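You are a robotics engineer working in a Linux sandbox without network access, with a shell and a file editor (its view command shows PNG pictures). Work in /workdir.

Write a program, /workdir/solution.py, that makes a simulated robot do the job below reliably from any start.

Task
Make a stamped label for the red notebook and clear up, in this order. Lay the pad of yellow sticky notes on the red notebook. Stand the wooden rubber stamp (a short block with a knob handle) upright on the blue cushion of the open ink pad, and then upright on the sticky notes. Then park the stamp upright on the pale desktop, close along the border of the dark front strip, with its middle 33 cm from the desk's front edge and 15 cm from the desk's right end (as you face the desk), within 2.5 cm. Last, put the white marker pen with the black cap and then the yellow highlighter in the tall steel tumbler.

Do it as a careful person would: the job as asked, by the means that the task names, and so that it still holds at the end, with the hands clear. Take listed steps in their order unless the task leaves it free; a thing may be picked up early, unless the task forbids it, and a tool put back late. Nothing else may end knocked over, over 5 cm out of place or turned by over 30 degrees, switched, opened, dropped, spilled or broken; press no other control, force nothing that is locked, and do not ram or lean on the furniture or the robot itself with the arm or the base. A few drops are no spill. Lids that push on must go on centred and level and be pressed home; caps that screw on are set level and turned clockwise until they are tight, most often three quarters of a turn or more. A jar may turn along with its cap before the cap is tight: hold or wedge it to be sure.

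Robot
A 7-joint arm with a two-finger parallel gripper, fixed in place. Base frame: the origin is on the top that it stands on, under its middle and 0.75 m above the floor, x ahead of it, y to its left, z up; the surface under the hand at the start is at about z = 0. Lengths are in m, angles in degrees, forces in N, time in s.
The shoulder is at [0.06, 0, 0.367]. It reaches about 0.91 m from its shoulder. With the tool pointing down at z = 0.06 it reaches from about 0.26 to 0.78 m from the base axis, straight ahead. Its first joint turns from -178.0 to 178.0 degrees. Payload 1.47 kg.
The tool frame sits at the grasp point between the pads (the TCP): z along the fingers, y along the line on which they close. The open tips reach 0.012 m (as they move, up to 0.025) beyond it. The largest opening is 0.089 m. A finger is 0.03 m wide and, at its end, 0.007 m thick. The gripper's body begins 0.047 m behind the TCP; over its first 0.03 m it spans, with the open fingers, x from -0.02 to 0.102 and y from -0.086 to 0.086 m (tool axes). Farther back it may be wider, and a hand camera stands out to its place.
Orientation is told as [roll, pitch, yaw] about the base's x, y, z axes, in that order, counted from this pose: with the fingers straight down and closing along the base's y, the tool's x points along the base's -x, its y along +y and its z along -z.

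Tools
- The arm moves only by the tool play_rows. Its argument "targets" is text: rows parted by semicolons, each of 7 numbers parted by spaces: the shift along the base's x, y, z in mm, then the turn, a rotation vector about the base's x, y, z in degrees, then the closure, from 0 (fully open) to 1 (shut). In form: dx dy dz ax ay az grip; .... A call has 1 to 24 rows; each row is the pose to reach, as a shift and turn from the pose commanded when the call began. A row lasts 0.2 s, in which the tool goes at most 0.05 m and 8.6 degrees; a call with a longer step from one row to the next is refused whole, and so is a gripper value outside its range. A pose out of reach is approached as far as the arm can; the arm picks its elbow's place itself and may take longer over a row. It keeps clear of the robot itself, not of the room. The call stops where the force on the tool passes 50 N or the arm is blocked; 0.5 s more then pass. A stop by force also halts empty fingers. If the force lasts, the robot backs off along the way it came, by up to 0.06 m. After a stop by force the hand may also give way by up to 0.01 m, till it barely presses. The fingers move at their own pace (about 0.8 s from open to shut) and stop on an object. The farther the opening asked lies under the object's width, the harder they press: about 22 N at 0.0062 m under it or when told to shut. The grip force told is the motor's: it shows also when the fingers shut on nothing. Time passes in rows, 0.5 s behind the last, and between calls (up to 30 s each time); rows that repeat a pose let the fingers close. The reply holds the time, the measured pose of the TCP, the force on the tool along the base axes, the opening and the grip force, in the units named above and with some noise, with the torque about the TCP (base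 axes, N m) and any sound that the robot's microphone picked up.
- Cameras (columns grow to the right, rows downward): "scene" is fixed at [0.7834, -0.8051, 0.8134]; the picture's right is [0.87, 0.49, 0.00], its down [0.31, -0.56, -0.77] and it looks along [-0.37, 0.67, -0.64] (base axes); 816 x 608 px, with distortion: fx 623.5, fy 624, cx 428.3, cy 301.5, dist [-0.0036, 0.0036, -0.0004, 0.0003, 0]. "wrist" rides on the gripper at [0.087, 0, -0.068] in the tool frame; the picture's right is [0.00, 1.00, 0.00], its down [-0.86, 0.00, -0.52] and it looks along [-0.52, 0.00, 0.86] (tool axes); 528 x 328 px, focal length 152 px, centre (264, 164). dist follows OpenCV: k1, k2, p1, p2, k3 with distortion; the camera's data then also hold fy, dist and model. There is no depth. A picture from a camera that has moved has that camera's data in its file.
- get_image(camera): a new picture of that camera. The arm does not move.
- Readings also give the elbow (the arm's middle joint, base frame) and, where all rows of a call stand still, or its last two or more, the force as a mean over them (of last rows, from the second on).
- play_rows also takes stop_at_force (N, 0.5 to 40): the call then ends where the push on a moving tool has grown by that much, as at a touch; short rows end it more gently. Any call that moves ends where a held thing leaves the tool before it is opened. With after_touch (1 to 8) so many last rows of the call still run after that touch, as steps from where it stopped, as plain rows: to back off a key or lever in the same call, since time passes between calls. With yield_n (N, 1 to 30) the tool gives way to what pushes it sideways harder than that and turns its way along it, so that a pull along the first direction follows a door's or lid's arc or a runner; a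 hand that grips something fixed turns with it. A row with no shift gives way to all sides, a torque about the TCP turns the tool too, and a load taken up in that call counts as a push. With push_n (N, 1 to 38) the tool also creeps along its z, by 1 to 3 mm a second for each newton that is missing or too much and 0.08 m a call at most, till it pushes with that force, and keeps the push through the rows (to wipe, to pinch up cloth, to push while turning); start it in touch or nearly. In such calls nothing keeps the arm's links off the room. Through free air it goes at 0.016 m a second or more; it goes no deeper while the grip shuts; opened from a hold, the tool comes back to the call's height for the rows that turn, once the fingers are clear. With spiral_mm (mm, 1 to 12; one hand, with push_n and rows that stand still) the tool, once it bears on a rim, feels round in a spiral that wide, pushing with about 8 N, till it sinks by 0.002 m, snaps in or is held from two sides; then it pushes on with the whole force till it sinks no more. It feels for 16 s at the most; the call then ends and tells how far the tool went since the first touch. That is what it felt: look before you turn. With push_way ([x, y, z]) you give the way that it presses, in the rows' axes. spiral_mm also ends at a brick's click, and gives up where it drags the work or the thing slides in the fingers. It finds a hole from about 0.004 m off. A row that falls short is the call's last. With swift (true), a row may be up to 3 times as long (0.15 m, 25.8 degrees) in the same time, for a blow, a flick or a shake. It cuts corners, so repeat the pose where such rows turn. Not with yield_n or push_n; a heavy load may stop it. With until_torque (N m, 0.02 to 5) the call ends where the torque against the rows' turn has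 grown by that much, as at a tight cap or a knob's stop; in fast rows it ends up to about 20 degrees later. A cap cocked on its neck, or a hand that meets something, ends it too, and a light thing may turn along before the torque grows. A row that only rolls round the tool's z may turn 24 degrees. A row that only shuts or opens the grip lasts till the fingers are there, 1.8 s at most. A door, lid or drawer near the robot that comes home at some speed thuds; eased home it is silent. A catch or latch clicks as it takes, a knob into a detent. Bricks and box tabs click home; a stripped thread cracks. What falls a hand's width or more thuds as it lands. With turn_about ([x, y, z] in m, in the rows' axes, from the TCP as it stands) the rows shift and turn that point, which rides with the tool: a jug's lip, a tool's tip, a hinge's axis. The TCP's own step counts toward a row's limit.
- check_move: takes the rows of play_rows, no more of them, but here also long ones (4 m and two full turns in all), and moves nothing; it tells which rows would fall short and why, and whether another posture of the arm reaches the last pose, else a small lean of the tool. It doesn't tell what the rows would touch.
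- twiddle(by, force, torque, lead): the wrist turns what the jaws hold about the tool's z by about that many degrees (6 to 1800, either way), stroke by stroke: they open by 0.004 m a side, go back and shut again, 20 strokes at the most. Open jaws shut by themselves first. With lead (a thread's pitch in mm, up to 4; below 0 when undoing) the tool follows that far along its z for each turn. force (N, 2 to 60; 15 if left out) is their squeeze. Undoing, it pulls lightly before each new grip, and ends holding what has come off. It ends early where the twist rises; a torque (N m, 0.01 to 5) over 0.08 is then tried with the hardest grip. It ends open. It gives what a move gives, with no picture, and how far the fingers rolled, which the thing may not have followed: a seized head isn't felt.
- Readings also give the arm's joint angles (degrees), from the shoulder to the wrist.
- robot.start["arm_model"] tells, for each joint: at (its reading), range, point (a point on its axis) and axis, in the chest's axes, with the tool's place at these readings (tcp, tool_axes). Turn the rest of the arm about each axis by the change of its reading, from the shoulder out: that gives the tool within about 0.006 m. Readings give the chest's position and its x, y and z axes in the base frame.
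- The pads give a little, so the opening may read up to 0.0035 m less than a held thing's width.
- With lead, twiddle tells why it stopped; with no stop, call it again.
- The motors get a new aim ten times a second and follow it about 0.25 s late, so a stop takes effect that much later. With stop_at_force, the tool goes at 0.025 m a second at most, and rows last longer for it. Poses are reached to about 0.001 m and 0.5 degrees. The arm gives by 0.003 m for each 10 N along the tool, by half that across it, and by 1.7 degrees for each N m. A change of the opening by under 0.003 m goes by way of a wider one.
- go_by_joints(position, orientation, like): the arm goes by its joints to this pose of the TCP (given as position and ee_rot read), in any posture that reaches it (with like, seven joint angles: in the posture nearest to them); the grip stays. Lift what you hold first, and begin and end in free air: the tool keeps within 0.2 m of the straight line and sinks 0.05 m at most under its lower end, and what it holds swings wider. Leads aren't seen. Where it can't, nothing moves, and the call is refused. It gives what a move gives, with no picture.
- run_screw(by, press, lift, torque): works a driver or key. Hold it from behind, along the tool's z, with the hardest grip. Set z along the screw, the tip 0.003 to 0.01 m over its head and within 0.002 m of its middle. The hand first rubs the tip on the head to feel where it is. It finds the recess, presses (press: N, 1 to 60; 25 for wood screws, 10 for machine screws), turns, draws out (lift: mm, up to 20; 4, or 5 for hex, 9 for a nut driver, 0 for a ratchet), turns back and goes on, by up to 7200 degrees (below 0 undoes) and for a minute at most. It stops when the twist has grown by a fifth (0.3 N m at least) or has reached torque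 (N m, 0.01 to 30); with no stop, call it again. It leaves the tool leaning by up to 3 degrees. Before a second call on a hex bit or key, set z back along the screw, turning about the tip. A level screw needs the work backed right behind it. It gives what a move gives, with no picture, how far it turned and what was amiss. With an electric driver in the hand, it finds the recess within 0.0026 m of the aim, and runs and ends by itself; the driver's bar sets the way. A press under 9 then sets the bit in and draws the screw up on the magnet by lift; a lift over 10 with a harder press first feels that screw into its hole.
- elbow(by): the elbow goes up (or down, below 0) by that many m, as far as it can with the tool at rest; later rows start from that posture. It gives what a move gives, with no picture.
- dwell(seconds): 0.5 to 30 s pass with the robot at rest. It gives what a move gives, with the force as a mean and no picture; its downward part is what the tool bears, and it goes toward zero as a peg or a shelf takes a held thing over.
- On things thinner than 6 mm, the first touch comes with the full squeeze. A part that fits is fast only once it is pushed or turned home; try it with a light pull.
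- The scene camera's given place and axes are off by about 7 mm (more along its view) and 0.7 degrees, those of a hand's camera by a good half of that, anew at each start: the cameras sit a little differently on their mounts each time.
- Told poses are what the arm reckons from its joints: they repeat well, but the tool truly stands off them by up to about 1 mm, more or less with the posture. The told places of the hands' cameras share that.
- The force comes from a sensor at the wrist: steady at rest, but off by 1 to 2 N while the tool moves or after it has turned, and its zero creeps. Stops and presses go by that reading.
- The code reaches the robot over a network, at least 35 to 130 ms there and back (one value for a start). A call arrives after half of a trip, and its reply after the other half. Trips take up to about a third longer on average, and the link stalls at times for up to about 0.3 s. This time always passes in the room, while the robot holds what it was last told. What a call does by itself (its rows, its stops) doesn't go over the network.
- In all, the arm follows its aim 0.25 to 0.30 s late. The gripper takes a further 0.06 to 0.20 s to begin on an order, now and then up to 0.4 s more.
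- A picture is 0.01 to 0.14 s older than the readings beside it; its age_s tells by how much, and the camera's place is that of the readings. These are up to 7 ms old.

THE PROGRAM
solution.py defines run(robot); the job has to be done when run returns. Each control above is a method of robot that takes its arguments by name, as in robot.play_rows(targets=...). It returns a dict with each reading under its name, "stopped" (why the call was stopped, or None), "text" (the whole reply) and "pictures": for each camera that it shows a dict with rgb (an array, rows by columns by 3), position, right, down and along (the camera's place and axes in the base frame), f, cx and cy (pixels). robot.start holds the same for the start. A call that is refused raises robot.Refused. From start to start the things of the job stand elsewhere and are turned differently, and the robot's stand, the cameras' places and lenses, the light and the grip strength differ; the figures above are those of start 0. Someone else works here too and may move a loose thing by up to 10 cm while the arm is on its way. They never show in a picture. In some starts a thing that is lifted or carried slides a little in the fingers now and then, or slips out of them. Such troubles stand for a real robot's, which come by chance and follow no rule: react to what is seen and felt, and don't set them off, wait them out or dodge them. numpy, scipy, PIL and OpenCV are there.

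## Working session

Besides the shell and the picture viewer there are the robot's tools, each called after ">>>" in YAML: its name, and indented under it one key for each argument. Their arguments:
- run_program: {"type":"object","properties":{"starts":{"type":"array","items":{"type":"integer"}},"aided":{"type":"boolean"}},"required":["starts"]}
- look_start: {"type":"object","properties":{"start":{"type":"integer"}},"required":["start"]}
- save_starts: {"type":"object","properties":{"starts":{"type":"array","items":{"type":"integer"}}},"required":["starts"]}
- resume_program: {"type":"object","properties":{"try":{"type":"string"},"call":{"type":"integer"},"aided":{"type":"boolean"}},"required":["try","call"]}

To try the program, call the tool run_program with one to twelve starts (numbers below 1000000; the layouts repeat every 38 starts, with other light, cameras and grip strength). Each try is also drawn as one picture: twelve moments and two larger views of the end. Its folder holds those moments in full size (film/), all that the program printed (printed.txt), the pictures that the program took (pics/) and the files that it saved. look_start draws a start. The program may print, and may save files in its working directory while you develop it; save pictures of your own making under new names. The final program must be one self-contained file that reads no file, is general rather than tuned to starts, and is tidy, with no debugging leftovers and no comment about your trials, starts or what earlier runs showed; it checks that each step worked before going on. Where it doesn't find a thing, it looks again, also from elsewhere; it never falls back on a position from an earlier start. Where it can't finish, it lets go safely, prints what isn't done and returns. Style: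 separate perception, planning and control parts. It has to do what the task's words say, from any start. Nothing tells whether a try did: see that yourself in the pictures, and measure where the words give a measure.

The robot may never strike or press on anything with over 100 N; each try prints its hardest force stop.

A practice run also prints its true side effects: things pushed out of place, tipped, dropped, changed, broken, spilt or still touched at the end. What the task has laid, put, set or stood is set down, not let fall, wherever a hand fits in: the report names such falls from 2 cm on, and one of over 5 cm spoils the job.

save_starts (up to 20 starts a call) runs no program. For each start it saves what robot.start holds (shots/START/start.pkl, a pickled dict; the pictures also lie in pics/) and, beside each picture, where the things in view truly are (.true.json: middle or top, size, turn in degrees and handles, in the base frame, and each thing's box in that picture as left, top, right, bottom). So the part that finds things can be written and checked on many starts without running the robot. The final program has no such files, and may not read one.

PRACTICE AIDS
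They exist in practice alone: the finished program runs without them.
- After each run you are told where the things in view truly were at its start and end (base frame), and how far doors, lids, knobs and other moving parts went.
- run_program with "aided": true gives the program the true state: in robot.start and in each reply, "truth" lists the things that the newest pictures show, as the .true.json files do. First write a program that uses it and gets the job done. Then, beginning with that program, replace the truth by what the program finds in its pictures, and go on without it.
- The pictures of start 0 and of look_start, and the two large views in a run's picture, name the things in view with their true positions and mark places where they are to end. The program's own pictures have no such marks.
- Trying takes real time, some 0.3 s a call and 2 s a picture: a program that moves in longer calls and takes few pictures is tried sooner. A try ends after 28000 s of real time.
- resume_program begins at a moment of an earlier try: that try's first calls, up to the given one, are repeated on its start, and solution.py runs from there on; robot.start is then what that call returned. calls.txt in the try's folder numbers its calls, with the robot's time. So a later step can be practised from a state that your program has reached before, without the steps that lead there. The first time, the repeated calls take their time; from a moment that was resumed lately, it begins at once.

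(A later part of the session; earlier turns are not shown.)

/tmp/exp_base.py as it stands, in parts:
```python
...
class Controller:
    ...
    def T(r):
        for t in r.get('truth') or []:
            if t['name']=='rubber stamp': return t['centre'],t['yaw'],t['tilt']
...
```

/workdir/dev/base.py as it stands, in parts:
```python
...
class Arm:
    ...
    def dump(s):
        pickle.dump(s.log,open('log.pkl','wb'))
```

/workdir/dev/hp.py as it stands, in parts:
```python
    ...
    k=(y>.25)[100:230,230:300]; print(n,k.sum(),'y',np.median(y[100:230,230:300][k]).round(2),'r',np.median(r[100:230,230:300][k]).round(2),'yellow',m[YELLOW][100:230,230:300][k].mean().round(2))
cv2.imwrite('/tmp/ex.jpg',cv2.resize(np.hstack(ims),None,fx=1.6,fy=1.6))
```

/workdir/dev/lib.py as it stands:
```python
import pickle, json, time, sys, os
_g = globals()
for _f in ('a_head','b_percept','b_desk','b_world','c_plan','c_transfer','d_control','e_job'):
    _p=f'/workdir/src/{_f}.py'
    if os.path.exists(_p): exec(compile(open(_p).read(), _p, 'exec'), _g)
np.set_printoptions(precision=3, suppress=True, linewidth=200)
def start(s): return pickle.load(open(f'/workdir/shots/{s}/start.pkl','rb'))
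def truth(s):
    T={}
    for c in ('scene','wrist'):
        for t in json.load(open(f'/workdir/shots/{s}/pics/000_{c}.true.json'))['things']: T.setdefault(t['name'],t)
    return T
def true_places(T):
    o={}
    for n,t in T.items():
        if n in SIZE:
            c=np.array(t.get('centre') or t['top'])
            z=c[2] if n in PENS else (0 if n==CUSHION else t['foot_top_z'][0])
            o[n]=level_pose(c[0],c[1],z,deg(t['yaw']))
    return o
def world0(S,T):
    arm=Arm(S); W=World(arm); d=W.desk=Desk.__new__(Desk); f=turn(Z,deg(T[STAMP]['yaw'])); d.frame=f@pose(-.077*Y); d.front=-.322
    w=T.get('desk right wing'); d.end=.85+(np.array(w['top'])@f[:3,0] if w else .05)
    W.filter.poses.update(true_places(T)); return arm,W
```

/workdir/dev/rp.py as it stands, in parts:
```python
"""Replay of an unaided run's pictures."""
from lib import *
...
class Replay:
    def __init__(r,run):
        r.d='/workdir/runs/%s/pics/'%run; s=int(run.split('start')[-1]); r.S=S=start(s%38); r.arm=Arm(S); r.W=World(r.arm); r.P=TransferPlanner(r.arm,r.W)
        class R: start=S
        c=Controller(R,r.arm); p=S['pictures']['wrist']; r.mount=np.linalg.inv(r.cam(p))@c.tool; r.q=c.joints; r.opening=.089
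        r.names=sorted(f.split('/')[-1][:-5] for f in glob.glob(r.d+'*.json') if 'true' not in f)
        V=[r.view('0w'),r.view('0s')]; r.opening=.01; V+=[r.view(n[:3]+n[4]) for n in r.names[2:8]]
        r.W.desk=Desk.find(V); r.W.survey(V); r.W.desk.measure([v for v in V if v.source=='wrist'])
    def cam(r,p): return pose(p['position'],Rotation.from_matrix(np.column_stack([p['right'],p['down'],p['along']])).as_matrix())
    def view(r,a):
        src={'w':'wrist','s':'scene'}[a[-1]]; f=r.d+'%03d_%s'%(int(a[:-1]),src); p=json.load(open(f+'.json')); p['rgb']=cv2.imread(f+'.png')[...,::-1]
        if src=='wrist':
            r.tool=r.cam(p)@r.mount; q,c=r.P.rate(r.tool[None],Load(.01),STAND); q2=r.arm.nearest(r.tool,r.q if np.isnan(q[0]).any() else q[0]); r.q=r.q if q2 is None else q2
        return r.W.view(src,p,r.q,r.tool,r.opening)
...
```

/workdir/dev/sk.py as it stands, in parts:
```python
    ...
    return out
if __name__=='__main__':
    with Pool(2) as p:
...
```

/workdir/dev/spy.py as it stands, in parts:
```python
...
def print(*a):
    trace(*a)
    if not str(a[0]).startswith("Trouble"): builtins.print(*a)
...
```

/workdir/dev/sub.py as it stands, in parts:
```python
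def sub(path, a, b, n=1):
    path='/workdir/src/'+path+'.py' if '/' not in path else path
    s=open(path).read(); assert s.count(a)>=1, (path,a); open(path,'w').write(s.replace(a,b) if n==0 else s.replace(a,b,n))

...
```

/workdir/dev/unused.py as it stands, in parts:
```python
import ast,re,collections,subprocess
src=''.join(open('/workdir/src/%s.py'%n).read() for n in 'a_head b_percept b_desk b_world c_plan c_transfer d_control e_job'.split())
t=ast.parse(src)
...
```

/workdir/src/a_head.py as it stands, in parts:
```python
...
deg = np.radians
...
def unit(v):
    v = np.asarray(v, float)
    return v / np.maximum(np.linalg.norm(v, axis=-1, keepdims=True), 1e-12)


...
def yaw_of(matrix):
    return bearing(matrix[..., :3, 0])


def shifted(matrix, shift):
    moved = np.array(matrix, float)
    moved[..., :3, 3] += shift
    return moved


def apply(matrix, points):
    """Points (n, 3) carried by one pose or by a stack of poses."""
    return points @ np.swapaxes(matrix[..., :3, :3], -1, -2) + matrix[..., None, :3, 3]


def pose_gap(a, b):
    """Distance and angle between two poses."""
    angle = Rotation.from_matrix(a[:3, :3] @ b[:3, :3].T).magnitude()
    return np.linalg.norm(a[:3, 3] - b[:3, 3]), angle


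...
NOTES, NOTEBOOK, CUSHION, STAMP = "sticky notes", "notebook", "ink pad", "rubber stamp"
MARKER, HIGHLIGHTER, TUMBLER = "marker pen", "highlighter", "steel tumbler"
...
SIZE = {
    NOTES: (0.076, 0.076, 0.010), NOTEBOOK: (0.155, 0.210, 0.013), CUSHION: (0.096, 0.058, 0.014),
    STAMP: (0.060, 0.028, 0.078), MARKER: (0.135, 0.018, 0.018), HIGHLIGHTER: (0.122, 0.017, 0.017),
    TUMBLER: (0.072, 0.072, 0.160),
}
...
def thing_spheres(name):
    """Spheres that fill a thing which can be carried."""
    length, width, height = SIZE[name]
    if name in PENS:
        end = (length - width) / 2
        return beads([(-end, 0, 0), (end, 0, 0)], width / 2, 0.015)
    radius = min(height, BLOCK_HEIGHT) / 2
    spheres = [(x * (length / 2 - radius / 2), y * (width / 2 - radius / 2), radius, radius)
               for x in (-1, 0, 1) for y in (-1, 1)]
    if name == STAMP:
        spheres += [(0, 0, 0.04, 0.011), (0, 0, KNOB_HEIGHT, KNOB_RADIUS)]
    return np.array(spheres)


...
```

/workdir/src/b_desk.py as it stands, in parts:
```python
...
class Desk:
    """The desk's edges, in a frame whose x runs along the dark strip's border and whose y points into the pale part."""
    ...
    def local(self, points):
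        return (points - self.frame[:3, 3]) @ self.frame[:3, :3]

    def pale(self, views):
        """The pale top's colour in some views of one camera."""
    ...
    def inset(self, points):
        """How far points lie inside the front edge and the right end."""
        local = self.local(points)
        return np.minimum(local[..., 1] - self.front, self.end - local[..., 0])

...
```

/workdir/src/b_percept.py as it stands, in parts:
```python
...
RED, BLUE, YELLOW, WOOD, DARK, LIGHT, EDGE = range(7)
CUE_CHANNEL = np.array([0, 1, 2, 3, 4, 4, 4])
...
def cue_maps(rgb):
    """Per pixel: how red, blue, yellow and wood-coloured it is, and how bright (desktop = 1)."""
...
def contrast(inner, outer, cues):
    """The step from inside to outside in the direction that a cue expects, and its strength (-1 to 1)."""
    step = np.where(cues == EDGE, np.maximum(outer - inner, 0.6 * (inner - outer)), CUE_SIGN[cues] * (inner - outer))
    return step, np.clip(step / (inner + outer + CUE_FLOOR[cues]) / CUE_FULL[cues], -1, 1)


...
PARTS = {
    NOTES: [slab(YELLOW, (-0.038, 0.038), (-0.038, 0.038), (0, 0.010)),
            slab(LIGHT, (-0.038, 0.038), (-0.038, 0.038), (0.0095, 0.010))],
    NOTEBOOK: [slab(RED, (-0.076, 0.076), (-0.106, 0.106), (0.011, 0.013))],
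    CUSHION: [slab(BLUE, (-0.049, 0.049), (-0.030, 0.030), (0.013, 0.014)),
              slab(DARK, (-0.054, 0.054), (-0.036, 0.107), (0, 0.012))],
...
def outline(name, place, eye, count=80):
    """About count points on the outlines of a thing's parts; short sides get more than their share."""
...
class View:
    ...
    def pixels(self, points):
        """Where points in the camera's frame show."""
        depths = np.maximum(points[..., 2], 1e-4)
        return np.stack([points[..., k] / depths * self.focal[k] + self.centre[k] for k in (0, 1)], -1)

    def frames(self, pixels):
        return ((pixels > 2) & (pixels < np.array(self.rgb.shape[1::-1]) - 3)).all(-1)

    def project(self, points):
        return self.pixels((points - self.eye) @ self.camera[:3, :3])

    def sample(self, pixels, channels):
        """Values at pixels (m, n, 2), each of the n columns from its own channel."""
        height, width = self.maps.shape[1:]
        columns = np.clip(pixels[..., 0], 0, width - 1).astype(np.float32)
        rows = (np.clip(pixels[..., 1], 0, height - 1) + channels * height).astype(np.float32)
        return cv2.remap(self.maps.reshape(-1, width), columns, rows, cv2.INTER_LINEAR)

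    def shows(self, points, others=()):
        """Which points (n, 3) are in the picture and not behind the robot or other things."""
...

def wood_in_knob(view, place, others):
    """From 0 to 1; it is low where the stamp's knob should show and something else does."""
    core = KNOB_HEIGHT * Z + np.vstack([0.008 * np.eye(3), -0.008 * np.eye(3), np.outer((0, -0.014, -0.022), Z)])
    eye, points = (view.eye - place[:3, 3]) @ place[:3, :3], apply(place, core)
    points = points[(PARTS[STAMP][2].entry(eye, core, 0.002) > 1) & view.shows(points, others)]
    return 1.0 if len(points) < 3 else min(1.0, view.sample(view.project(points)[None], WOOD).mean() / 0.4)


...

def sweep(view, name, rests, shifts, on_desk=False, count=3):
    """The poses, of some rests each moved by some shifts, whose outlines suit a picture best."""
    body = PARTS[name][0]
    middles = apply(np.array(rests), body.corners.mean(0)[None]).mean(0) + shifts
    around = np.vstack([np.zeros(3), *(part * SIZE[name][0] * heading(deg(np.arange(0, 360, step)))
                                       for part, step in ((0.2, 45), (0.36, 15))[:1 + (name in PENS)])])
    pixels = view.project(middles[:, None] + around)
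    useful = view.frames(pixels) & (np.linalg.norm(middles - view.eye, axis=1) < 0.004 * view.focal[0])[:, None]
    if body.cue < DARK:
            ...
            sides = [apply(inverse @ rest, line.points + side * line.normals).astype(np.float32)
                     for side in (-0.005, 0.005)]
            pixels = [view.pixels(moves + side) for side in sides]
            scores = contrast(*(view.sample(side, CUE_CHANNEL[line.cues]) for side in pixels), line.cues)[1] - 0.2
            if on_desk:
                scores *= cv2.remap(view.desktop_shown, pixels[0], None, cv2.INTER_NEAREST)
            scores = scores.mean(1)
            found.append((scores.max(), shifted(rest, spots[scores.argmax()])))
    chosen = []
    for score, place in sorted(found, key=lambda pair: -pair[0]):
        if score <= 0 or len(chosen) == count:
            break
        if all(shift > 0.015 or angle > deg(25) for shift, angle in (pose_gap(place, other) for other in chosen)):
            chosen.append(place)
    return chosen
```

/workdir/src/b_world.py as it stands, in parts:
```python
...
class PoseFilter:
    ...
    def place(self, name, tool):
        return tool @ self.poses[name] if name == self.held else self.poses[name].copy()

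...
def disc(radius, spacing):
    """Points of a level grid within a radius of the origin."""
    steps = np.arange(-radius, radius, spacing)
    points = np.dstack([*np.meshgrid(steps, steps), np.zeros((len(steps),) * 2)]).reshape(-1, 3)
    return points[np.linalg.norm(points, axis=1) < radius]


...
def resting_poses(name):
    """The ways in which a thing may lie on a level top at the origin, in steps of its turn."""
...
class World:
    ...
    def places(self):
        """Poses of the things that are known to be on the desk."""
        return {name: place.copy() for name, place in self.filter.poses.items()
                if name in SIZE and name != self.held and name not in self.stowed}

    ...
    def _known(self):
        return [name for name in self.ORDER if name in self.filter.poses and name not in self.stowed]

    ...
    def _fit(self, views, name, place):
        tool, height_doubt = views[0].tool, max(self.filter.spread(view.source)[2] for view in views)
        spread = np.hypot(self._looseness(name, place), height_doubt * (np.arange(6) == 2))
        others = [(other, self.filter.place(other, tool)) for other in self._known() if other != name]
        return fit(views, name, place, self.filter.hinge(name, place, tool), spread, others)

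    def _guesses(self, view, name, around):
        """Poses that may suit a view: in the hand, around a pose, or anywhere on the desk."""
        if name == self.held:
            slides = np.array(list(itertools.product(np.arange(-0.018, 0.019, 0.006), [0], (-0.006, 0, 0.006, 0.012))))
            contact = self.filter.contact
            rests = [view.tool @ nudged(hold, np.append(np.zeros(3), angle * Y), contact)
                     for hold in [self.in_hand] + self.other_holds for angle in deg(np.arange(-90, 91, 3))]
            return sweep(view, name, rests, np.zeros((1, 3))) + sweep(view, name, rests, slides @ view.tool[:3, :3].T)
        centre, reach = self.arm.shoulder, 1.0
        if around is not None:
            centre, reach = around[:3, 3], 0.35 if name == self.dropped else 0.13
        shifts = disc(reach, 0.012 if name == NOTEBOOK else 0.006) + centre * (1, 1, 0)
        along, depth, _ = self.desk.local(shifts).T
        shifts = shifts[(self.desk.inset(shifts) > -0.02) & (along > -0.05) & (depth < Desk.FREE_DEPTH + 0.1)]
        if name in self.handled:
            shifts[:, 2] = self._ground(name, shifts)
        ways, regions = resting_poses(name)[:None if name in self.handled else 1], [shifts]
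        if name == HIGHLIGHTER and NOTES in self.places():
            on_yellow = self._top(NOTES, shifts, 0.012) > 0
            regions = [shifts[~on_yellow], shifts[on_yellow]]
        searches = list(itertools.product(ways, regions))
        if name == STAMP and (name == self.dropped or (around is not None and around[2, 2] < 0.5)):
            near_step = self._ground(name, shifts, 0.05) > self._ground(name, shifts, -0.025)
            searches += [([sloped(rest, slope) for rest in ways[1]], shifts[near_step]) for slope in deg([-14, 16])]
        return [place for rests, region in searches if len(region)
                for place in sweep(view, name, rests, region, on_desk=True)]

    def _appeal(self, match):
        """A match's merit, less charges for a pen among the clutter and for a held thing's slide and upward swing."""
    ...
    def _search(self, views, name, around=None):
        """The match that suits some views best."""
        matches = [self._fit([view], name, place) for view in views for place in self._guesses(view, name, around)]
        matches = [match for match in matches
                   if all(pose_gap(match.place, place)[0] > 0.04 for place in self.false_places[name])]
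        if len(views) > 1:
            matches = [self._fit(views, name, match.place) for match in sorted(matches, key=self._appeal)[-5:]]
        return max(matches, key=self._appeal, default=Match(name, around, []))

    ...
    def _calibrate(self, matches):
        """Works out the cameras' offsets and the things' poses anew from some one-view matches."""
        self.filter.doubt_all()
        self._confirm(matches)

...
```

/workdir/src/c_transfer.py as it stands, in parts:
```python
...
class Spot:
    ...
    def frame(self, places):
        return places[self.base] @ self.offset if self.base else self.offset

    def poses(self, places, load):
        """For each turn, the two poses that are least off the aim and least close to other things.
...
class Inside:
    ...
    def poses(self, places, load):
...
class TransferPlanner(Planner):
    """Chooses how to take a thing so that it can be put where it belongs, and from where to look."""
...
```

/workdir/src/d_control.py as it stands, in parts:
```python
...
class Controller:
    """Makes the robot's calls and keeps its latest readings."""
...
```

```bash
cd /workdir/dev; export OMP_NUM_THREADS=1 OPENBLAS_NUM_THREADS=1
cat > m2.py <<'E'
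from rp import *
run=sys.argv[1]
r=Replay(run); T=true_places(truth(int(run.split('start')[-1])%38)); W=r.W
print(T[MARKER][:3,3],np.degrees(yaw_of(T[MARKER])))
W.filter.poses.pop(MARKER,None)
ims=[]
for a in sys.argv[2:]:
    r.opening=.047
    v=r.view(a); m=W._fit([v],MARKER,T[MARKER]); 
    b=W._search([v],MARKER)
    print(a,'true: q %.2f worth %.2f merit %.2f'%(m.quality,m.worth,m.merit),m.place[:3,3],'| best q %.2f w %.2f merit %.2f'%(b.quality,b.worth,b.merit), None if b.place is None else b.place[:3,3])
    u,w=v.project(T[MARKER][None,:3,3])[0]; h=60
    g=np.clip(v.rgb/W.pale[v.source],0,None); g=(255*np.clip(g/0.8,0,1)**0.45).astype(np.uint8)
    im=cv2.warpAffine(g[...,::-1],np.array([[3,0,180-3*u],[0,3,180-3*w]],float),(360,360),flags=cv2.INTER_CUBIC)
    for s in m.sightings:
        for p,wt in zip(v.project(apply(m.place,s.points)),s.weights): cv2.circle(im,(int(180+3*(p[0]-u)),int(180+3*(p[1]-w))),1,(0,int(255*wt),int(255*(1-wt))),-1)
    cv2.putText(im,a,(4,18),0,.6,(0,255,0),2); ims.append(im)
while len(ims)%4: ims.append(ims[0]*0)
cv2.imwrite('/tmp/ex.jpg',np.vstack([np.hstack(ims[k:k+4]) for k in range(0,len(ims),4)]),[1,88])
E
python3 m2.py 050_start250 0w 0s 5s 8s 11s 116w 119w 120s 122w 123s 199w 202w
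```

```text
[ 0.124 -0.081  0.009] 48.00000000000001
0w true: q 0.76 worth 0.22 merit 0.08 [ 0.126 -0.084  0.009] | best q 0.45 w 0.43 merit 0.02 [-0.169 -0.338  0.009]
0s true: q 0.69 worth 0.75 merit 0.22 [ 0.124 -0.085  0.009] | best q 0.54 w 0.92 merit 0.13 [-0.164 -0.332  0.009]
5s true: q 0.68 worth 0.75 merit 0.21 [ 0.124 -0.085  0.009] | best q 0.42 w 0.25 merit 0.00 [ 0.219 -0.16   0.009]
8s true: q 0.76 worth 0.75 merit 0.27 [ 0.124 -0.085  0.009] | best q 0.49 w 0.97 merit 0.08 [-0.165 -0.332  0.009]
11s true: q 0.68 worth 0.76 merit 0.22 [ 0.124 -0.084  0.009] | best q 0.49 w 0.99 merit 0.09 [-0.165 -0.332  0.009]
116w true: q 0.68 worth 0.56 merit 0.16 [ 0.123 -0.08   0.009] | best q 0.36 w 0.52 merit -0.02 [ 0.48  -0.577  0.009]
119w true: q 0.73 worth 0.29 merit 0.10 [ 0.119 -0.078  0.009] | best q 0.56 w 1.00 merit 0.16 [0.198 0.079 0.009]
120s true: q 0.78 worth 0.75 merit 0.29 [ 0.123 -0.085  0.009] | best q 0.66 w 0.75 merit 0.20 [ 0.126 -0.085  0.009]
122w true: q 0.87 worth 0.22 merit 0.11 [ 0.121 -0.08   0.009] | best q 0.56 w 0.41 merit 0.07 [ 0.183 -0.269  0.009]
123s true: q 0.78 worth 0.75 merit 0.28 [ 0.124 -0.085  0.009] | best q 0.48 w 0.97 merit 0.08 [-0.165 -0.333  0.009]
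199w true: q 0.00 worth 0.00 merit -0.00 [ 0.124 -0.081  0.009] | best q 0.49 w 0.42 merit 0.04 [ 0.208 -0.419  0.009]
202w true: q 0.00 worth 0.00 merit -0.00 [ 0.124 -0.081  0.009] | best q 0.39 w 0.76 merit -0.01 [ 0.416 -0.57   0.009]
```

View /tmp/ex.jpg

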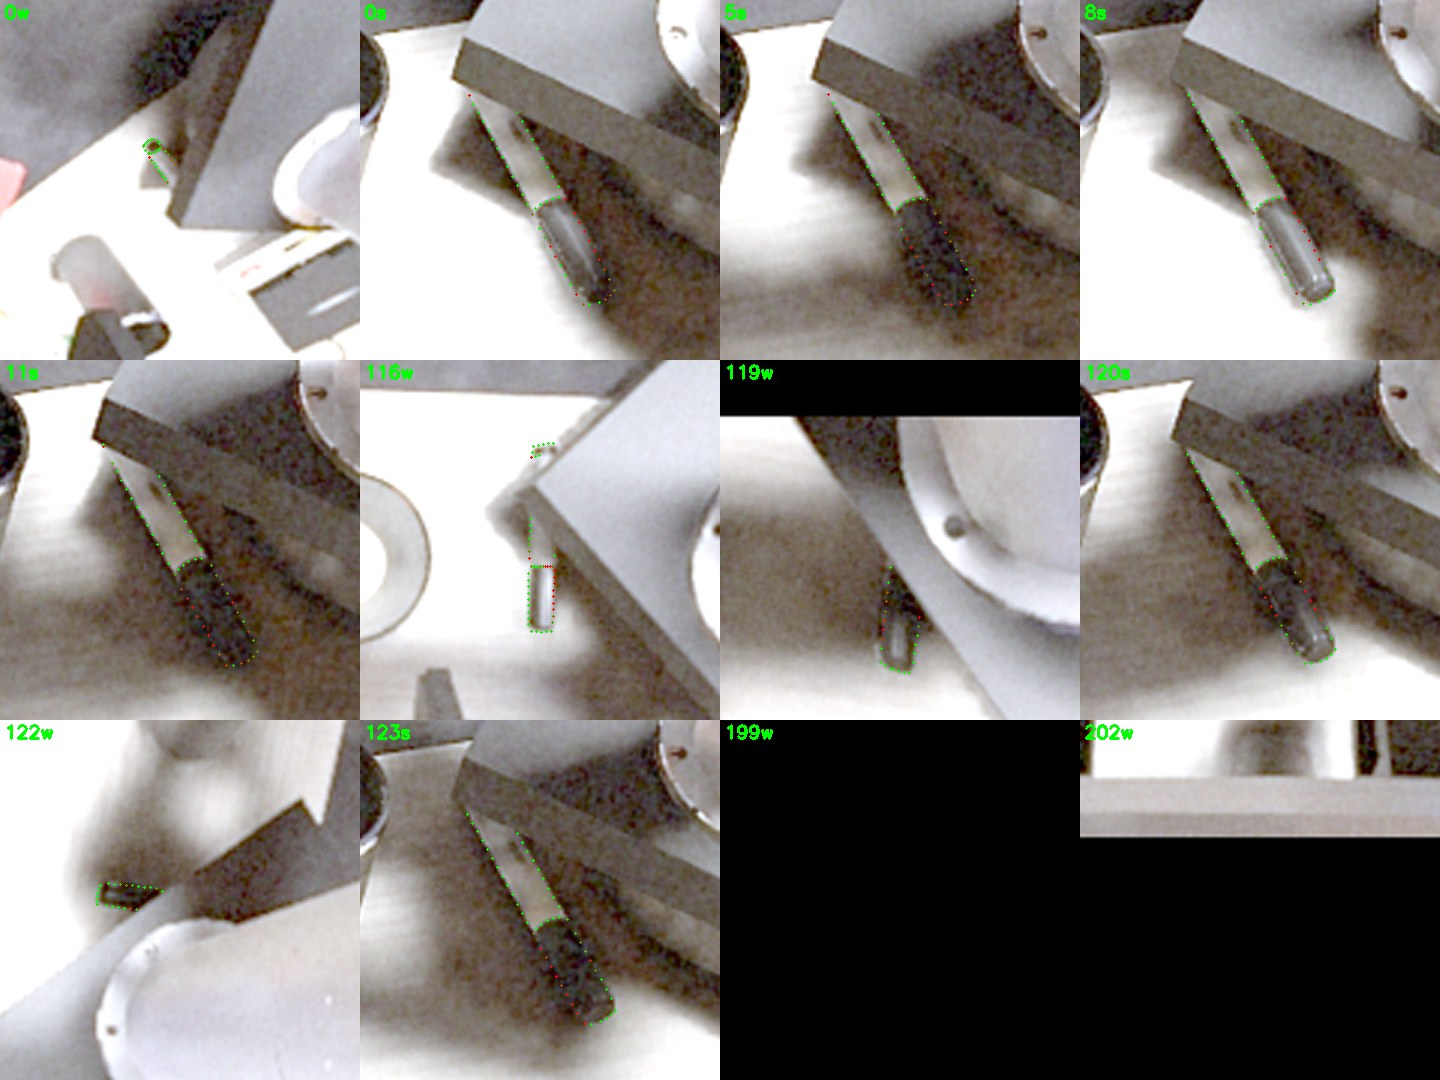

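```bash
cd /workdir/dev; export OMP_NUM_THREADS=1 OPENBLAS_NUM_THREADS=1
cat > cache.py <<'E'
"""cache.py part : surveys of past runs (without the marker), pickled"""
from rp import *
import os
runs=[d.split('/')[-1] for d in sorted(glob.glob('/workdir/runs/*_start*'))]
runs=[x for x in runs if int(x[:3])>=39 or int(x.split('start')[-1])%38 in (22,37)][::-1]
os.makedirs('/tmp/cache',exist_ok=True)
for run in runs[int(sys.argv[1])::2]:
    try:
        t=time.time(); r=Replay(run); T=true_places(truth(int(run.split('start')[-1])%38)); W=r.W
        pickle.dump((W.desk.__dict__,W.filter.poses,W.filter.covariance,W.pale),open('/tmp/cache/%s.pkl'%run,'wb'))
        print(run,'%.0fs'%(time.time()-t),{n:round(float(np.linalg.norm((W.places()[n]-T[n])[:2,3])),3) if n in W.places() else None for n in T if n not in W.places() or np.linalg.norm((W.places()[n]-T[n])[:2,3])>.012},flush=True)
    except Exception as e: print(run,'ERR',repr(e)[:80],flush=True)
E
(python3 cache.py 0 > /tmp/c0.txt 2>&1 &) 
cat > m3.py <<'E'
from rp import *
import lib
run=sys.argv[1]
r=Replay(run); T=true_places(truth(int(run.split('start')[-1])%38)); W=r.W
W.filter.poses.pop(MARKER,None)
old=lib.sweep
lib.sweep=lambda *a,**k: old(*a,**{**k,'count':30})
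for a in sys.argv[2:]:
    v=r.view(a); t=time.time(); G=W._guesses(v,MARKER,None); t1=time.time()-t
    t=time.time(); M=[W._fit([v],MARKER,g) for g in G]; t2=time.time()-t
    print(a,len(G),'%.2fs %.2fs'%(t1,t2),[(k,round(m.merit,2)) for k,m in enumerate(M) if np.linalg.norm((m.place-T[MARKER])[:2,3])<.02],'best other',max([round(m.merit,2) for m in M if np.linalg.norm((m.place-T[MARKER])[:2,3])>.02],default=None))
E
python3 m3.py 050_start250 0w 0s 4w 5s 7w 8s 11s 116w 119w 120s 122w 123s; ls ../runs | wc -l
```

```text
0w 30 0.83s 0.36s [] best other 0.03
0s 30 2.01s 0.39s [(14, np.float64(0.16))] best other 0.17
4w 30 2.08s 0.41s [] best other 0.12
5s 30 1.88s 0.34s [(10, np.float64(0.21))] best other 0.08
7w 30 1.73s 0.33s [] best other 0.09
8s 30 2.03s 0.34s [(5, np.float64(0.24))] best other 0.19
11s 30 2.04s 0.35s [(15, np.float64(0.22))] best other 0.09
116w 30 2.02s 0.35s [] best other 0.14
119w 30 1.05s 0.33s [] best other 0.18
120s 30 1.91s 0.34s [(1, np.float64(0.2))] best other 0.16
122w 30 1.48s 0.48s [(21, np.float64(0.06))] best other 0.12
123s 30 2.14s 0.40s [(6, np.float64(0.21))] best other 0.17
232
```

```bash
cd /workdir/dev; export OMP_NUM_THREADS=1 OPENBLAS_NUM_THREADS=1; cat sub.py; cat /tmp/c0.txt | head -20
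cat > ed1.py <<'E'
from sub import *
sub('b_percept','''def wood_in_knob(''','''def yellow_along_barrel(view, place, others):
    """From 0 to 1; it is high where the highlighter is mistaken for the marker."""
    facing = SIZE[MARKER][1] / 2 * unit(view.eye - place[:3, 3])
    points = apply(place, np.outer(np.linspace(-0.05, 0.05, 9), X)) + facing
    points = points[view.shows(points, others)]
    return view.sample(view.project(points)[None], YELLOW).mean() if len(points) else 0.0


def wood_in_knob(''')
sub('b_percept','''    if name == STAMP:
        weights *= wood''','''    if name == MARKER:
        weights *= np.interp(yellow_along_barrel(view, place, others), (0.2, 0.5), (1, 0))
    if name == STAMP:
        weights *= wood''')
sub('b_world','''        return [place for rests, region in searches if len(region)
                for place in sweep(view, name, rests, region, on_desk=True)]''','''        return [place for rests, region in searches if len(region)
                for place in sweep(view, name, rests, region, on_desk=True, count=25 if name == MARKER else 3)]''')
sub('b_world','''            matches = [self._fit(views, name, match.place) for match in sorted(matches, key=self._appeal)[-5:]]
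''','''            places = distinct([match.place for match in sorted(matches, key=self._appeal, reverse=True)], 8)
            matches = [self._fit(views, name, place) for place in places]
''')
sub('b_percept','''    chosen = []
    for score, place in sorted(found, key=lambda pair: -pair[0]):
        if score <= 0 or len(chosen) == count:
            break
        if all(shift > 0.015 or angle > deg(25) for shift, angle in (pose_gap(place, other) for other in chosen)):
            chosen.append(place)
    return chosen''','''    return distinct([place for score, place in sorted(found, key=lambda pair: -pair[0]) if score > 0], count)''')
sub('b_percept','''def sweep(''','''def distinct(places, count):
    """The first few of some poses, passing over those that are much like an earlier one."""
    chosen = []
    for place in places:
        gaps = (pose_gap(place, other) for other in chosen)
        if len(chosen) < count and all(shift > 0.015 or angle > deg(25) for shift, angle in gaps):
            chosen.append(place)
    return chosen


def sweep(''')
E
grep -n "def pose_gap" -A6 ../src/a_head.py
```

```text
def sub(path, a, b, n=1):
    path='/workdir/src/'+path+'.py' if '/' not in path else path
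    s=open(path).read(); assert s.count(a)>=1, (path,a); open(path,'w').write(s.replace(a,b) if n==0 else s.replace(a,b,n))

def between(path,a,b,new):
    p='/workdir/src/'+path+'.py'; s=open(p).read(); i=s.index(a); j=s.index(b,i) if b else len(s); open(p,'w').write(s[:i]+new+s[j:])
050_start303 33s {}
050_start256 36s {}
85:def pose_gap(a, b):
86-    """Distance and angle between two poses."""
87-    angle = Rotation.from_matrix(a[:3, :3] @ b[:3, :3].T).magnitude()
88-    return np.linalg.norm(a[:3, 3] - b[:3, 3]), angle
89-
90-
91-def tool_pose(place, azimuth, tilt=0.0, roll=0.0):
```

```bash
cd /workdir/dev; export OMP_NUM_THREADS=1 OPENBLAS_NUM_THREADS=1; pkill -f cache.py; cat /tmp/c0.txt
python3 - <<'E'
s=open('ed1.py').read()
s=s.replace("""            places = distinct([match.place for match in sorted(matches, key=self._appeal, reverse=True)], 8)
            matches = [self._fit(views, name, place) for place in places]
""","""            places = [match.place for match in sorted(matches, key=self._appeal, reverse=True)]
            matches = [self._fit(views, name, place) for place in places[:5] + distinct(places[5:], 6)]
""")
open('ed1.py','w').write(s)
E
python3 ed1.py
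cat > m4.py <<'E'
"""marker search in past runs' first views, the other things taken from the truth"""
from rp import *
import lib
class Quick(Replay):
    def __init__(r,run):
        r.d='/workdir/runs/%s/pics/'%run; s=int(run.split('start')[-1]); r.S=S=start(s%38); r.T=T=truth(s%38); r.arm,r.W=world0(S,T); W=r.W; r.P=TransferPlanner(r.arm,W)
        class R: start=S
        c=Controller(R,r.arm); p=S['pictures']['wrist']; r.mount=np.linalg.inv(r.cam(p))@c.tool; r.q=c.joints; r.opening=.089
        r.names=sorted(f.split('/')[-1][:-5] for f in glob.glob(r.d+'*.json') if 'true' not in f)
        V=[r.view('0w'),r.view('0s')]; r.opening=.01; V+=[r.view(n[:3]+n[4]) for n in r.names[2:8]]; r.V=V
        for src in ('wrist','scene'): W.pale[src]=W.desk.pale([v for v in V if v.source==src])
        for v in V: v.maps=cue_maps(v.rgb/W.pale[v.source])
        r.true=true_places(T); W.filter.poses.pop(MARKER,None)
        for _ in range(3): W._calibrate([W._fit([v],n,W.filter.poses[n]) for v in V for n in W._known()])
if __name__=='__main__':
    runs=[d.split('/')[-1] for d in sorted(glob.glob('/workdir/runs/*_start*'))]
    runs=[x for x in runs if int(x[:3])>=39 or (int(x[:3])>=28 and int(x.split('start')[-1])%38 in (22,37))][::-1]
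    for run in runs[int(sys.argv[1])::2]:
        try:
            t=time.time(); r=Quick(run); W=r.W
            if MARKER not in r.true: print(run,'no truth'); continue
            log=[]; fit0=W._fit
            def spy(views,name,place):
                m=fit0(views,name,place)
                if len(views)>1: log.append(m)
                return m
            W._fit=spy; b=W._search(r.V,MARKER); err=lambda m: np.linalg.norm((m.place-r.true[MARKER])[:2,3])
            print(run,'%.0fs err %.3f best %.2f true %.2f false %.2f'%(time.time()-t,err(b),W._appeal(b),W._appeal(fit0(r.V,MARKER,r.true[MARKER])),max([W._appeal(m) for m in log if err(m)>.06],default=0)),flush=True)
        except Exception as e: print(run,'ERR',repr(e)[:80],flush=True)
E
(python3 m4.py 0 > /tmp/c0.txt 2>&1 &); (python3 m4.py 1 > /tmp/c1.txt 2>&1 &) ; sleep 150; cat /tmp/c0.txt /tmp/c1.txt
```

```text
050_start303 33s {}
050_start256 36s {}
050_start254 35s {}
050_start303 22s err 0.001 best 2.52 true 2.49 false 0.99
050_start256 21s err 0.002 best 2.48 true 2.47 false 0.21
050_start254 22s err 0.001 best 2.28 true 2.29 false 0.29
050_start252 22s err 0.002 best 2.30 true 2.29 false 0.57
050_start250 21s err 0.136 best 0.09 true 1.00 false 0.09
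050_start248 17s err 0.001 best 1.95 true 1.95 false 0.95
049_start265 17s err 0.002 best 1.50 true 1.51 false 0.08
050_start298 21s err 0.002 best 2.06 true 2.06 false 0.50
050_start255 22s err 0.000 best 1.21 true 1.20 false 0.79
050_start253 22s err 0.002 best 2.11 true 2.11 false 0.38
050_start251 22s err 0.001 best 1.87 true 1.86 false 0.20
050_start249 21s err 0.001 best 2.30 true 2.29 false 0.33
050_start247 21s err 0.003 best 2.40 true 2.39 false 0.09
049_start260 19s err 0.001 best 2.21 true 2.20 false 0.61
```

```bash
cd /workdir/dev; export OMP_NUM_THREADS=1 OPENBLAS_NUM_THREADS=1; pkill -f m4.py
cat > m3.py <<'E'
from m4 import *
run=sys.argv[1]
r=Quick(run); T=r.true; W=r.W
print(W.desk.local(T[MARKER][None,:3,3]),W.desk.inset(T[MARKER][None,:3,3]), W.desk.frame[:3,3], np.degrees(yaw_of(W.desk.frame)))
for v in r.V:
    t=time.time(); G=W._guesses(v,MARKER,None); t1=time.time()-t
    t=time.time(); M=[W._fit([v],MARKER,g) for g in G]; t2=time.time()-t
    print(v.source,len(G),'%.2fs %.2fs'%(t1,t2),[(k,round(float(m.merit),2)) for k,m in enumerate(M) if np.linalg.norm((m.place-T[MARKER])[:2,3])<.02],'best other',max([round(m.merit,2) for m in M if np.linalg.norm((m.place-T[MARKER])[:2,3])>.02],default=None))
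E
python3 m3.py 050_start250; cat ../src/b_desk.py | sed -n 1,200p
```

```text
[[0.145 0.107 0.009]] [0.429] [-0.054 -0.054  0.   ] -45.00000000000001
wrist 25 0.79s 0.32s [] best other 0.04
scene 25 1.84s 0.31s [] best other 0.08
wrist 25 1.73s 0.25s [] best other 0.12
scene 25 1.45s 0.28s [] best other 0.08
wrist 25 1.40s 0.28s [] best other 0.09
scene 25 1.58s 0.26s [] best other 0.06
wrist 25 1.45s 0.26s [] best other 0.09
scene 25 1.46s 0.25s [] best other 0.1


def strongest_edge(views, frame, span, offsets, turns, tint, focus=0.3):
    """The line on the desktop, near a frame's x axis, across which the log colour grows most by a tint.

    Returns the line's frame and the mean growth towards its y. What is nearer than focus counts most.
    """
    grid = np.dstack([*np.meshgrid(np.linspace(*span, 60), offsets), np.zeros((len(offsets), 60))])
    sums, counts = np.zeros((2, len(turns), len(offsets) - 4))
    for (k, angle), view in itertools.product(enumerate(turns), views):
        points = apply(frame @ turn(Z, angle), grid)
        shades = view.colours(points) @ tint
        steps = np.clip(shades[4:] - shades[:-4], -1, 1)
        weights = np.isfinite(steps) / (focus ** 2 + dot(points - view.eye, points - view.eye)[2:-2]) ** 2
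        sums[k] += (weights * np.nan_to_num(steps)).sum(1)
        counts[k] += weights.sum(1)
    scores = ndimage.gaussian_filter1d(sums / (counts + 0.5 * counts.max() + 1e-9), 1.0)
    k, j = np.unravel_index(scores.argmax(), scores.shape)
    return frame @ turn(Z, turns[k]) @ pose(offsets[j + 2] * Y), sums[k, j] / (counts[k, j] + 1e-9)


def band_contrast(views, frame):
    """How much brighter a wide band on the y side of a frame's x axis is than one on its other side."""
    grid = np.dstack([*np.meshgrid(np.linspace(0.15, 0.85, 36), np.linspace(-0.25, 0.25, 26)), np.zeros((26, 36))])
    total = 0
    for view in views:
        shades = view.colours(apply(frame, grid)).mean(-1)
        dark, pale = (band[np.isfinite(band)] for band in np.split(shades, 2))
        if len(dark) and len(pale):
            total += np.clip((pale[:, None] - dark) / 0.4, -1, 1).mean() * np.sqrt(len(dark) * len(pale)) / shades.size
    return total


class Desk:
    """The desk's edges, in a frame whose x runs along the dark strip's border and whose y points into the pale part."""

    BRIGHTER, GREYER = np.full(3, 1 / 3), np.array([-3.0, 0, 3.0])
    PARKING_FROM_FRONT, PARKING_FROM_END = 0.33, 0.15
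    FREE_DEPTH, CLUTTER_HEIGHT = 0.26, 0.05

    def __init__(self, frame):
        self.frame, self.front, self.end = frame, -self.PARKING_FROM_FRONT, np.inf

    @classmethod
    def find(cls, views):
        """The desk with its border placed roughly, or None if the views don't show it.

        Tall things also show as long edges, but only the border parts a wide dark band from a wide pale one.
        """
        edges = [strongest_edge(views, pose(), (0.15, 0.85), np.arange(-0.32, 0.32, 0.01), turns, cls.BRIGHTER, 3)
                 for turns in deg(np.arange(-180, 180, 2)).reshape(-1, 10)]
        frame, growth = max(edges, key=lambda edge: max(edge[1], 0) * band_contrast(views, edge[0]))
        return cls(frame) if growth > 0.25 else None

    def measure(self, views):
        """Finds the border, the right end and the front edge exactly; tells whether the end was seen."""
        def crosswise(x):
            return self.frame @ level_pose(x, 0, 0, np.pi / 2)

        middle = 0.6
        border = strongest_edge(views, self.frame @ pose(middle * X), (-0.35, 0.3), np.arange(-0.07, 0.07, 0.0015),
                                deg(np.arange(-4, 4.1, 0.25)), self.BRIGHTER)[0]
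        self.frame = border @ pose(-middle * X)
        end = strongest_edge(views, crosswise(0.9), (0.01, 0.45), np.arange(-0.4, 0.4, 0.005), [0], self.BRIGHTER)[0]
        end, end_growth = strongest_edge(views, end, (0.01, 0.3), np.arange(-0.02, 0.02, 0.0015), [0], self.BRIGHTER)
        front, front_growth = strongest_edge(
            views, self.frame, (0.15, 0.85), np.arange(-0.37, -0.28, 0.004), [0], self.GREYER)
        if end_growth > 0.2:
            self.end = self.local(end[:3, 3])[0]
        if front_growth > 0.1:
            self.front = self.local(front[:3, 3])[1]
        return end_growth > 0.2

    def local(self, points):
        return (points - self.frame[:3, 3]) @ self.frame[:3, :3]

    def pale(self, views):
        """The pale top's colour in some views of one camera."""
        band = np.dstack([*np.meshgrid(np.linspace(0.15, 0.85, 60), np.linspace(0.03, 0.2, 12)), np.zeros((12, 60))])
        colours = np.vstack([view.colours(apply(self.frame, band)).reshape(-1, 3) for view in views])
        colours = colours[np.isfinite(colours[:, 0])]
        if len(colours) < 30:
            return np.percentile(views[0].rgb, 80, (0, 1)).astype(np.float32)
        brightness = colours.mean(1)
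        low, high = np.percentile(brightness, (45, 85))
        return np.exp(np.median(colours[(brightness >= low) & (brightness <= high)], 0)) - 6

    def inset(self, points):
        """How far points lie inside the front edge and the right end."""
        local = self.local(points)
        return np.minimum(local[..., 1] - self.front, self.end - local[..., 0])

    def clutter(self, free_points):
        """The back of the desk, where other people's things lie, as an obstacle; it begins well behind some points."""
        depth = max([self.FREE_DEPTH] + [self.local(point)[1] + 0.06 for point in free_points])
        return Prism(self.frame @ pose((depth + 0.5) * Y), (2, 0.5), 0, 0, self.CLUTTER_HEIGHT)

    def parking(self):
        """Where the stamp is to stand: at the given measures, and wholly on the pale top."""
        if np.isinf(self.end):
            raise Trouble("can't see the desk's right end")
        depth = np.clip(self.front + self.PARKING_FROM_FRONT, SIZE[STAMP][1] / 2 + 0.003, 0.024)
        return self.frame @ pose((self.end - self.PARKING_FROM_END, depth, 0))
```

```bash
cd /workdir/dev; export OMP_NUM_THREADS=1 OPENBLAS_NUM_THREADS=1
cat > m5.py <<'E'
from m4 import *
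def ranks(W,view,true,variants):
    name=MARKER
    shifts=disc(1.0,.006)+W.arm.shoulder*(1,1,0); along,depth,_=W.desk.local(shifts).T
    shifts=shifts[(W.desk.inset(shifts)>-.02)&(along>-.05)&(depth<Desk.FREE_DEPTH+.1)]
    rests=resting_poses(name)[0]; body=PARTS[name][0]
    middles=shifts+.009*Z
    useful=view.frames(view.project(middles))&(np.linalg.norm(middles-view.eye,axis=1)<.004*view.focal[0])
    shifts,middles=shifts[useful],middles[useful]
    groups=np.unique(np.round(unit(middles-view.eye)/.5),axis=0,return_inverse=True)[1]
    inverse=np.linalg.inv(view.camera); S=np.zeros((len(variants),len(rests),len(shifts)))
    for g in np.unique(groups):
        spots=shifts[groups==g]; moves=(spots@inverse[:3,:3].T).astype(np.float32)[:,None]
        for j,rest in enumerate(rests):
            line=outline(name,shifted(rest,spots.mean(0)),view.eye,36); memo={}
            for k,(d,low,base) in enumerate(variants):
                if d not in memo:
                    px=[view.pixels(moves+apply(inverse@rest,line.points+s*line.normals).astype(np.float32)) for s in (-d,d)]
                    memo[d]=contrast(*(view.sample(s,CUE_CHANNEL[line.cues]) for s in px),line.cues)[1],cv2.remap(view.desktop_shown,px[0],None,cv2.INTER_NEAREST)
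                c,sh=memo[d]; S[k,j,groups==g]=((np.maximum(c,low)-base)*sh).mean(1)
    near=np.linalg.norm((shifts-true[:3,3])[:,:2],axis=1)<.012
    yaws=np.array([pose_gap(x,true)[1] for x in rests])<deg(12)
    if not near.any(): return None
    cells=np.unique(np.round(shifts/.04),axis=0,return_inverse=True)[1].ravel(); out=[]
    for s in S:
        t=s[yaws][:,near].max(); best=ndimage.maximum(s.max(0),cells,np.arange(cells.max()+1))
        out.append('%.2f/%d'%(t,(best>t).sum()))
    return out
V=[(.005,-1,.2),(.005,-.3,.2),(.005,0,.3),(.004,-1,.2),(.004,-.3,.2),(.003,-1,.2),(.003,-.3,.2),(.003,0,.3)]
for run in sys.argv[1:]:
    r=Quick(run); W=r.W
    for v in r.V:
        m=W._fit([v],MARKER,r.true[MARKER])
        if m.merit>.08: print(run,v.source,'%.2f'%m.merit,ranks(W,v,m.place,V))
E
python3 m5.py 050_start250 041_start212 038_start174 050_start255 049_start265
```

```text
050_start250 scene 0.23 ['0.08/318', '0.17/165', '0.17/91', '0.06/299', '0.13/170', '0.11/139', '0.15/107', '0.13/66']
050_start250 scene 0.20 ['0.20/97', '0.20/127', '0.16/119', '0.15/131', '0.16/145', '0.12/143', '0.12/155', '0.08/146']
050_start250 scene 0.28 ['0.19/105', '0.24/82', '0.21/55', '0.20/69', '0.24/50', '0.23/22', '0.24/25', '0.21/19']
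050_start250 scene 0.21 ['0.21/83', '0.21/106', '0.17/114', '0.16/112', '0.16/127', '0.10/152', '0.11/157', '0.09/121']
041_start212 wrist 0.20 ['0.34/5', '0.37/4', '0.31/4', '0.31/4', '0.34/4', '0.29/3', '0.32/3', '0.27/3']
041_start212 scene 0.25 ['0.53/0', '0.62/0', '0.56/0', '0.50/0', '0.59/0', '0.49/0', '0.58/0', '0.52/0']
041_start212 wrist 0.08 ['0.24/60', '0.24/88', '0.21/80', '0.18/89', '0.20/93', '0.12/114', '0.14/114', '0.11/109']
041_start212 scene 0.24 ['0.63/0', '0.67/0', '0.59/0', '0.59/0', '0.62/0', '0.57/0', '0.59/0', '0.51/0']
041_start212 scene 0.28 ['0.58/0', '0.65/0', '0.58/0', '0.55/0', '0.61/0', '0.51/0', '0.58/0', '0.52/0']
041_start212 scene 0.17 ['0.22/71', '0.24/68', '0.22/51', '0.21/55', '0.22/57', '0.21/36', '0.21/46', '0.19/27']
038_start174 wrist 0.20 None
038_start174 scene 0.38 ['0.40/5', '0.42/11', '0.37/9', '0.38/4', '0.40/9', '0.38/0', '0.40/0', '0.35/0']
038_start174 wrist 0.12 ['0.31/22', '0.35/21', '0.31/23', '0.27/28', '0.31/25', '0.22/35', '0.27/23', '0.24/20']
038_start174 scene 0.33 ['0.40/11', '0.44/9', '0.40/4', '0.37/9', '0.44/4', '0.36/4', '0.39/1', '0.35/1']
038_start174 scene 0.36 ['0.39/7', '0.45/3', '0.41/2', '0.39/2', '0.45/0', '0.38/0', '0.39/1', '0.35/0']
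038_start174 scene 0.31 ['0.40/10', '0.45/4', '0.40/3', '0.35/12', '0.43/2', '0.31/11', '0.37/3', '0.33/0']
050_start255 wrist 0.13 None
050_start255 scene 0.28 ['0.47/0', '0.57/0', '0.52/0', '0.49/0', '0.54/0', '0.53/0', '0.54/0', '0.47/0']
050_start255 wrist 0.25 ['0.55/0', '0.58/0', '0.51/0', '0.51/0', '0.57/0', '0.49/0', '0.56/0', '0.49/0']
050_start255 scene 0.31 ['0.51/0', '0.55/0', '0.49/0', '0.49/0', '0.52/0', '0.47/0', '0.51/0', '0.45/0']
050_start255 scene 0.27 ['0.52/0', '0.60/0', '0.54/0', '0.54/0', '0.62/0', '0.53/0', '0.57/0', '0.51/0']
049_start265 wrist 0.23 ['0.43/4', '0.53/0', '0.48/0', '0.46/0', '0.55/0', '0.49/0', '0.57/0', '0.51/0']
049_start265 scene 0.24 ['0.50/2', '0.54/1', '0.50/1', '0.49/1', '0.52/2', '0.43/2', '0.47/1', '0.40/2']
049_start265 scene 0.26 ['0.55/0', '0.55/0', '0.48/0', '0.49/0', '0.51/0', '0.43/0', '0.46/0', '0.41/0']
049_start265 wrist 0.30 ['0.47/0', '0.52/0', '0.45/0', '0.45/0', '0.50/0', '0.43/0', '0.47/0', '0.41/0']
049_start265 scene 0.25 ['0.48/2', '0.54/0', '0.50/0', '0.44/1', '0.50/1', '0.42/1', '0.45/1', '0.40/1']
049_start265 scene 0.22 ['0.46/3', '0.55/1', '0.50/0', '0.40/3', '0.52/1', '0.38/4', '0.44/1', '0.41/1']
```

```bash
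cd /workdir/dev; export OMP_NUM_THREADS=1 OPENBLAS_NUM_THREADS=1
cat > m5.py <<'E'
from m4 import *
def ranks(W,view,true,variants):
    name=MARKER
    shifts=disc(1.0,.006)+W.arm.shoulder*(1,1,0); along,depth,_=W.desk.local(shifts).T
    shifts=shifts[(W.desk.inset(shifts)>-.02)&(along>-.05)&(depth<Desk.FREE_DEPTH+.1)]
    rests=resting_poses(name)[0]; body=PARTS[name][0]
    middles=shifts+.009*Z
    useful=view.frames(view.project(middles))&(np.linalg.norm(middles-view.eye,axis=1)<.004*view.focal[0])
    shifts,middles=shifts[useful],middles[useful]
    groups=np.unique(np.round(unit(middles-view.eye)/.5),axis=0,return_inverse=True)[1]
    inverse=np.linalg.inv(view.camera); S=np.zeros((len(variants),len(rests),len(shifts)))
    for g in np.unique(groups):
        spots=shifts[groups==g]; moves=(spots@inverse[:3,:3].T).astype(np.float32)[:,None]
        for j,rest in enumerate(rests):
            line=outline(name,shifted(rest,spots.mean(0)),view.eye,36)
            px=[view.pixels(moves+apply(inverse@rest,line.points+s*line.normals).astype(np.float32)) for s in (-.005,.005)]
            inner,outer=(view.sample(s,CUE_CHANNEL[line.cues]) for s in px)
            c,sh=contrast(inner,outer,line.cues)[1],cv2.remap(view.desktop_shown,px[0],None,cv2.INTER_NEAREST)
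            for k,f in enumerate(variants): S[k,j,groups==g]=f(c,sh,inner,outer,line)
    near=np.linalg.norm((shifts-true[:3,3])[:,:2],axis=1)<.012
    yaws=np.array([pose_gap(x,true)[1] for x in rests])<deg(12)
    if not near.any(): return None
    cells=np.unique(np.round(shifts/.04),axis=0,return_inverse=True)[1].ravel(); out=[]
    for s in S:
        t=s[yaws][:,near].max(); best=ndimage.maximum(s.max(0),cells,np.arange(cells.max()+1))
        out.append('%.2f/%d'%(t,(best>t).sum()))
    return ' '.join('%9s'%o for o in out)
def base(c,sh,*a): return ((c-.2)*sh).mean(1)
def gate(c,sh,inner,outer,line,full=.45):
    L,D=((inner*sh)[:,m].sum(1)/(sh[:,m].sum(1)+1e-3) for m in (line.cues==LIGHT,(line.cues==DARK)&(line.points[:,0]>0)))
    ok=np.minimum(sh[:,line.cues==LIGHT].sum(1),sh[:,(line.cues==DARK)&(line.points[:,0]>0)].sum(1))>2
    return np.clip((L-D)/(L+D+.1)/full,0,1)*ok
def sides(c,sh,inner,outer,line):
    s=np.cross(line.normals,X)[:,2]; a,b=((c*sh)[:,m].sum(1)/len(line.cues) for m in (line.normals[:,1]>.3,line.normals[:,1]<-.3))
    return np.abs(a-b)
def pos(c,sh,*a): return ((np.maximum(c,-.3)-.2)*sh).mean(1)
V=[base,lambda *a:base(*a)*gate(*a),lambda *a:base(*a)+.4*gate(*a),lambda *a:pos(*a)*gate(*a),lambda *a:base(*a)*gate(*a,.3),lambda *a:base(*a)-sides(*a),lambda *a:(base(*a)+.1-.5*sides(*a))*gate(*a)]
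for run in sys.argv[1:]:
    r=Quick(run); W=r.W
    for v in r.V+([r.view(a) for a in '116w 120s 123s'.split()] if '250' in run else []):
        m=W._fit([v],MARKER,r.true[MARKER])
        if m.merit>.08: print(run,v.source,'%.2f'%m.merit,ranks(W,v,m.place,V))
E
python3 m5.py 050_start250 041_start212 > /tmp/c0.txt & python3 m5.py 038_start174 049_start265 >/tmp/c1.txt; wait; cat /tmp/c0.txt /tmp/c1.txt
```

```text
050_start250 scene 0.23  0.08/318  0.00/367  0.09/382  0.04/241  0.00/367 -0.02/409  0.01/376
050_start250 scene 0.20   0.20/97   0.14/88   0.54/81   0.16/88  0.14/106   0.20/47   0.21/79
050_start250 scene 0.28  0.19/105 -0.00/375  0.19/303  0.00/385 -0.00/375  0.10/193 -0.00/397
050_start250 scene 0.21   0.21/83   0.18/62   0.58/60   0.19/75   0.18/82   0.21/44   0.21/78
050_start250 wrist 0.16  0.13/151 -0.00/227  0.13/222 -0.00/234 -0.00/227  0.11/120 -0.00/248
050_start250 scene 0.22    0.33/8    0.31/4    0.70/5   0.31/16    0.33/6    0.30/8    0.39/5
050_start250 scene 0.21   0.31/12    0.31/8    0.71/8   0.31/18   0.31/10   0.27/11    0.39/5
041_start212 wrist 0.20    0.34/5 -0.00/203  0.34/112  0.00/205 -0.00/203   0.20/19  0.00/217
041_start212 scene 0.25    0.53/0    0.52/0    0.92/0    0.60/0    0.53/0    0.46/2    0.49/4
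041_start212 wrist 0.08   0.24/60   0.24/33   0.64/33   0.24/49   0.24/45   0.18/63   0.31/33
041_start212 scene 0.24    0.63/0    0.63/0    1.03/0    0.67/0    0.63/0    0.47/1    0.65/0
041_start212 scene 0.28    0.58/0   0.36/12    0.83/3   0.40/10    0.54/0    0.54/0   0.35/23
041_start212 scene 0.17   0.22/71 -0.00/324  0.22/264  0.00/336 -0.00/324   0.19/44 -0.00/372
038_start174 wrist 0.20 None
038_start174 scene 0.38    0.40/5  0.13/196  0.51/190  0.14/203  0.19/147    0.35/5  0.15/235
038_start174 wrist 0.12   0.31/22   0.30/16   0.70/16   0.35/14   0.31/16    0.31/9    0.40/9
038_start174 scene 0.33   0.40/11   0.36/10   0.76/10    0.44/7   0.36/14   0.30/20    0.43/9
038_start174 scene 0.36    0.39/7  0.00/428  0.39/293  0.00/434  0.00/428    0.38/2  0.00/437
038_start174 scene 0.31   0.40/10    0.40/5    0.80/5    0.44/1    0.40/9   0.28/31    0.44/8
049_start265 wrist 0.23    0.43/4    0.43/3    0.83/3    0.53/0    0.43/3   0.26/15    0.41/6
049_start265 scene 0.24    0.50/2    0.50/2    0.90/2    0.54/1    0.50/2    0.41/4    0.54/2
049_start265 scene 0.26    0.55/0    0.52/0    0.92/0    0.52/1    0.55/0    0.40/3    0.53/0
049_start265 wrist 0.30    0.47/0    0.41/1    0.82/1    0.45/1    0.47/0    0.47/0    0.49/1
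049_start265 scene 0.25    0.48/2    0.44/0    0.85/0    0.54/0    0.48/1   0.34/11    0.45/4
049_start265 scene 0.22    0.46/3    0.46/1    0.86/1    0.54/1    0.46/2    0.36/8    0.50/1
```

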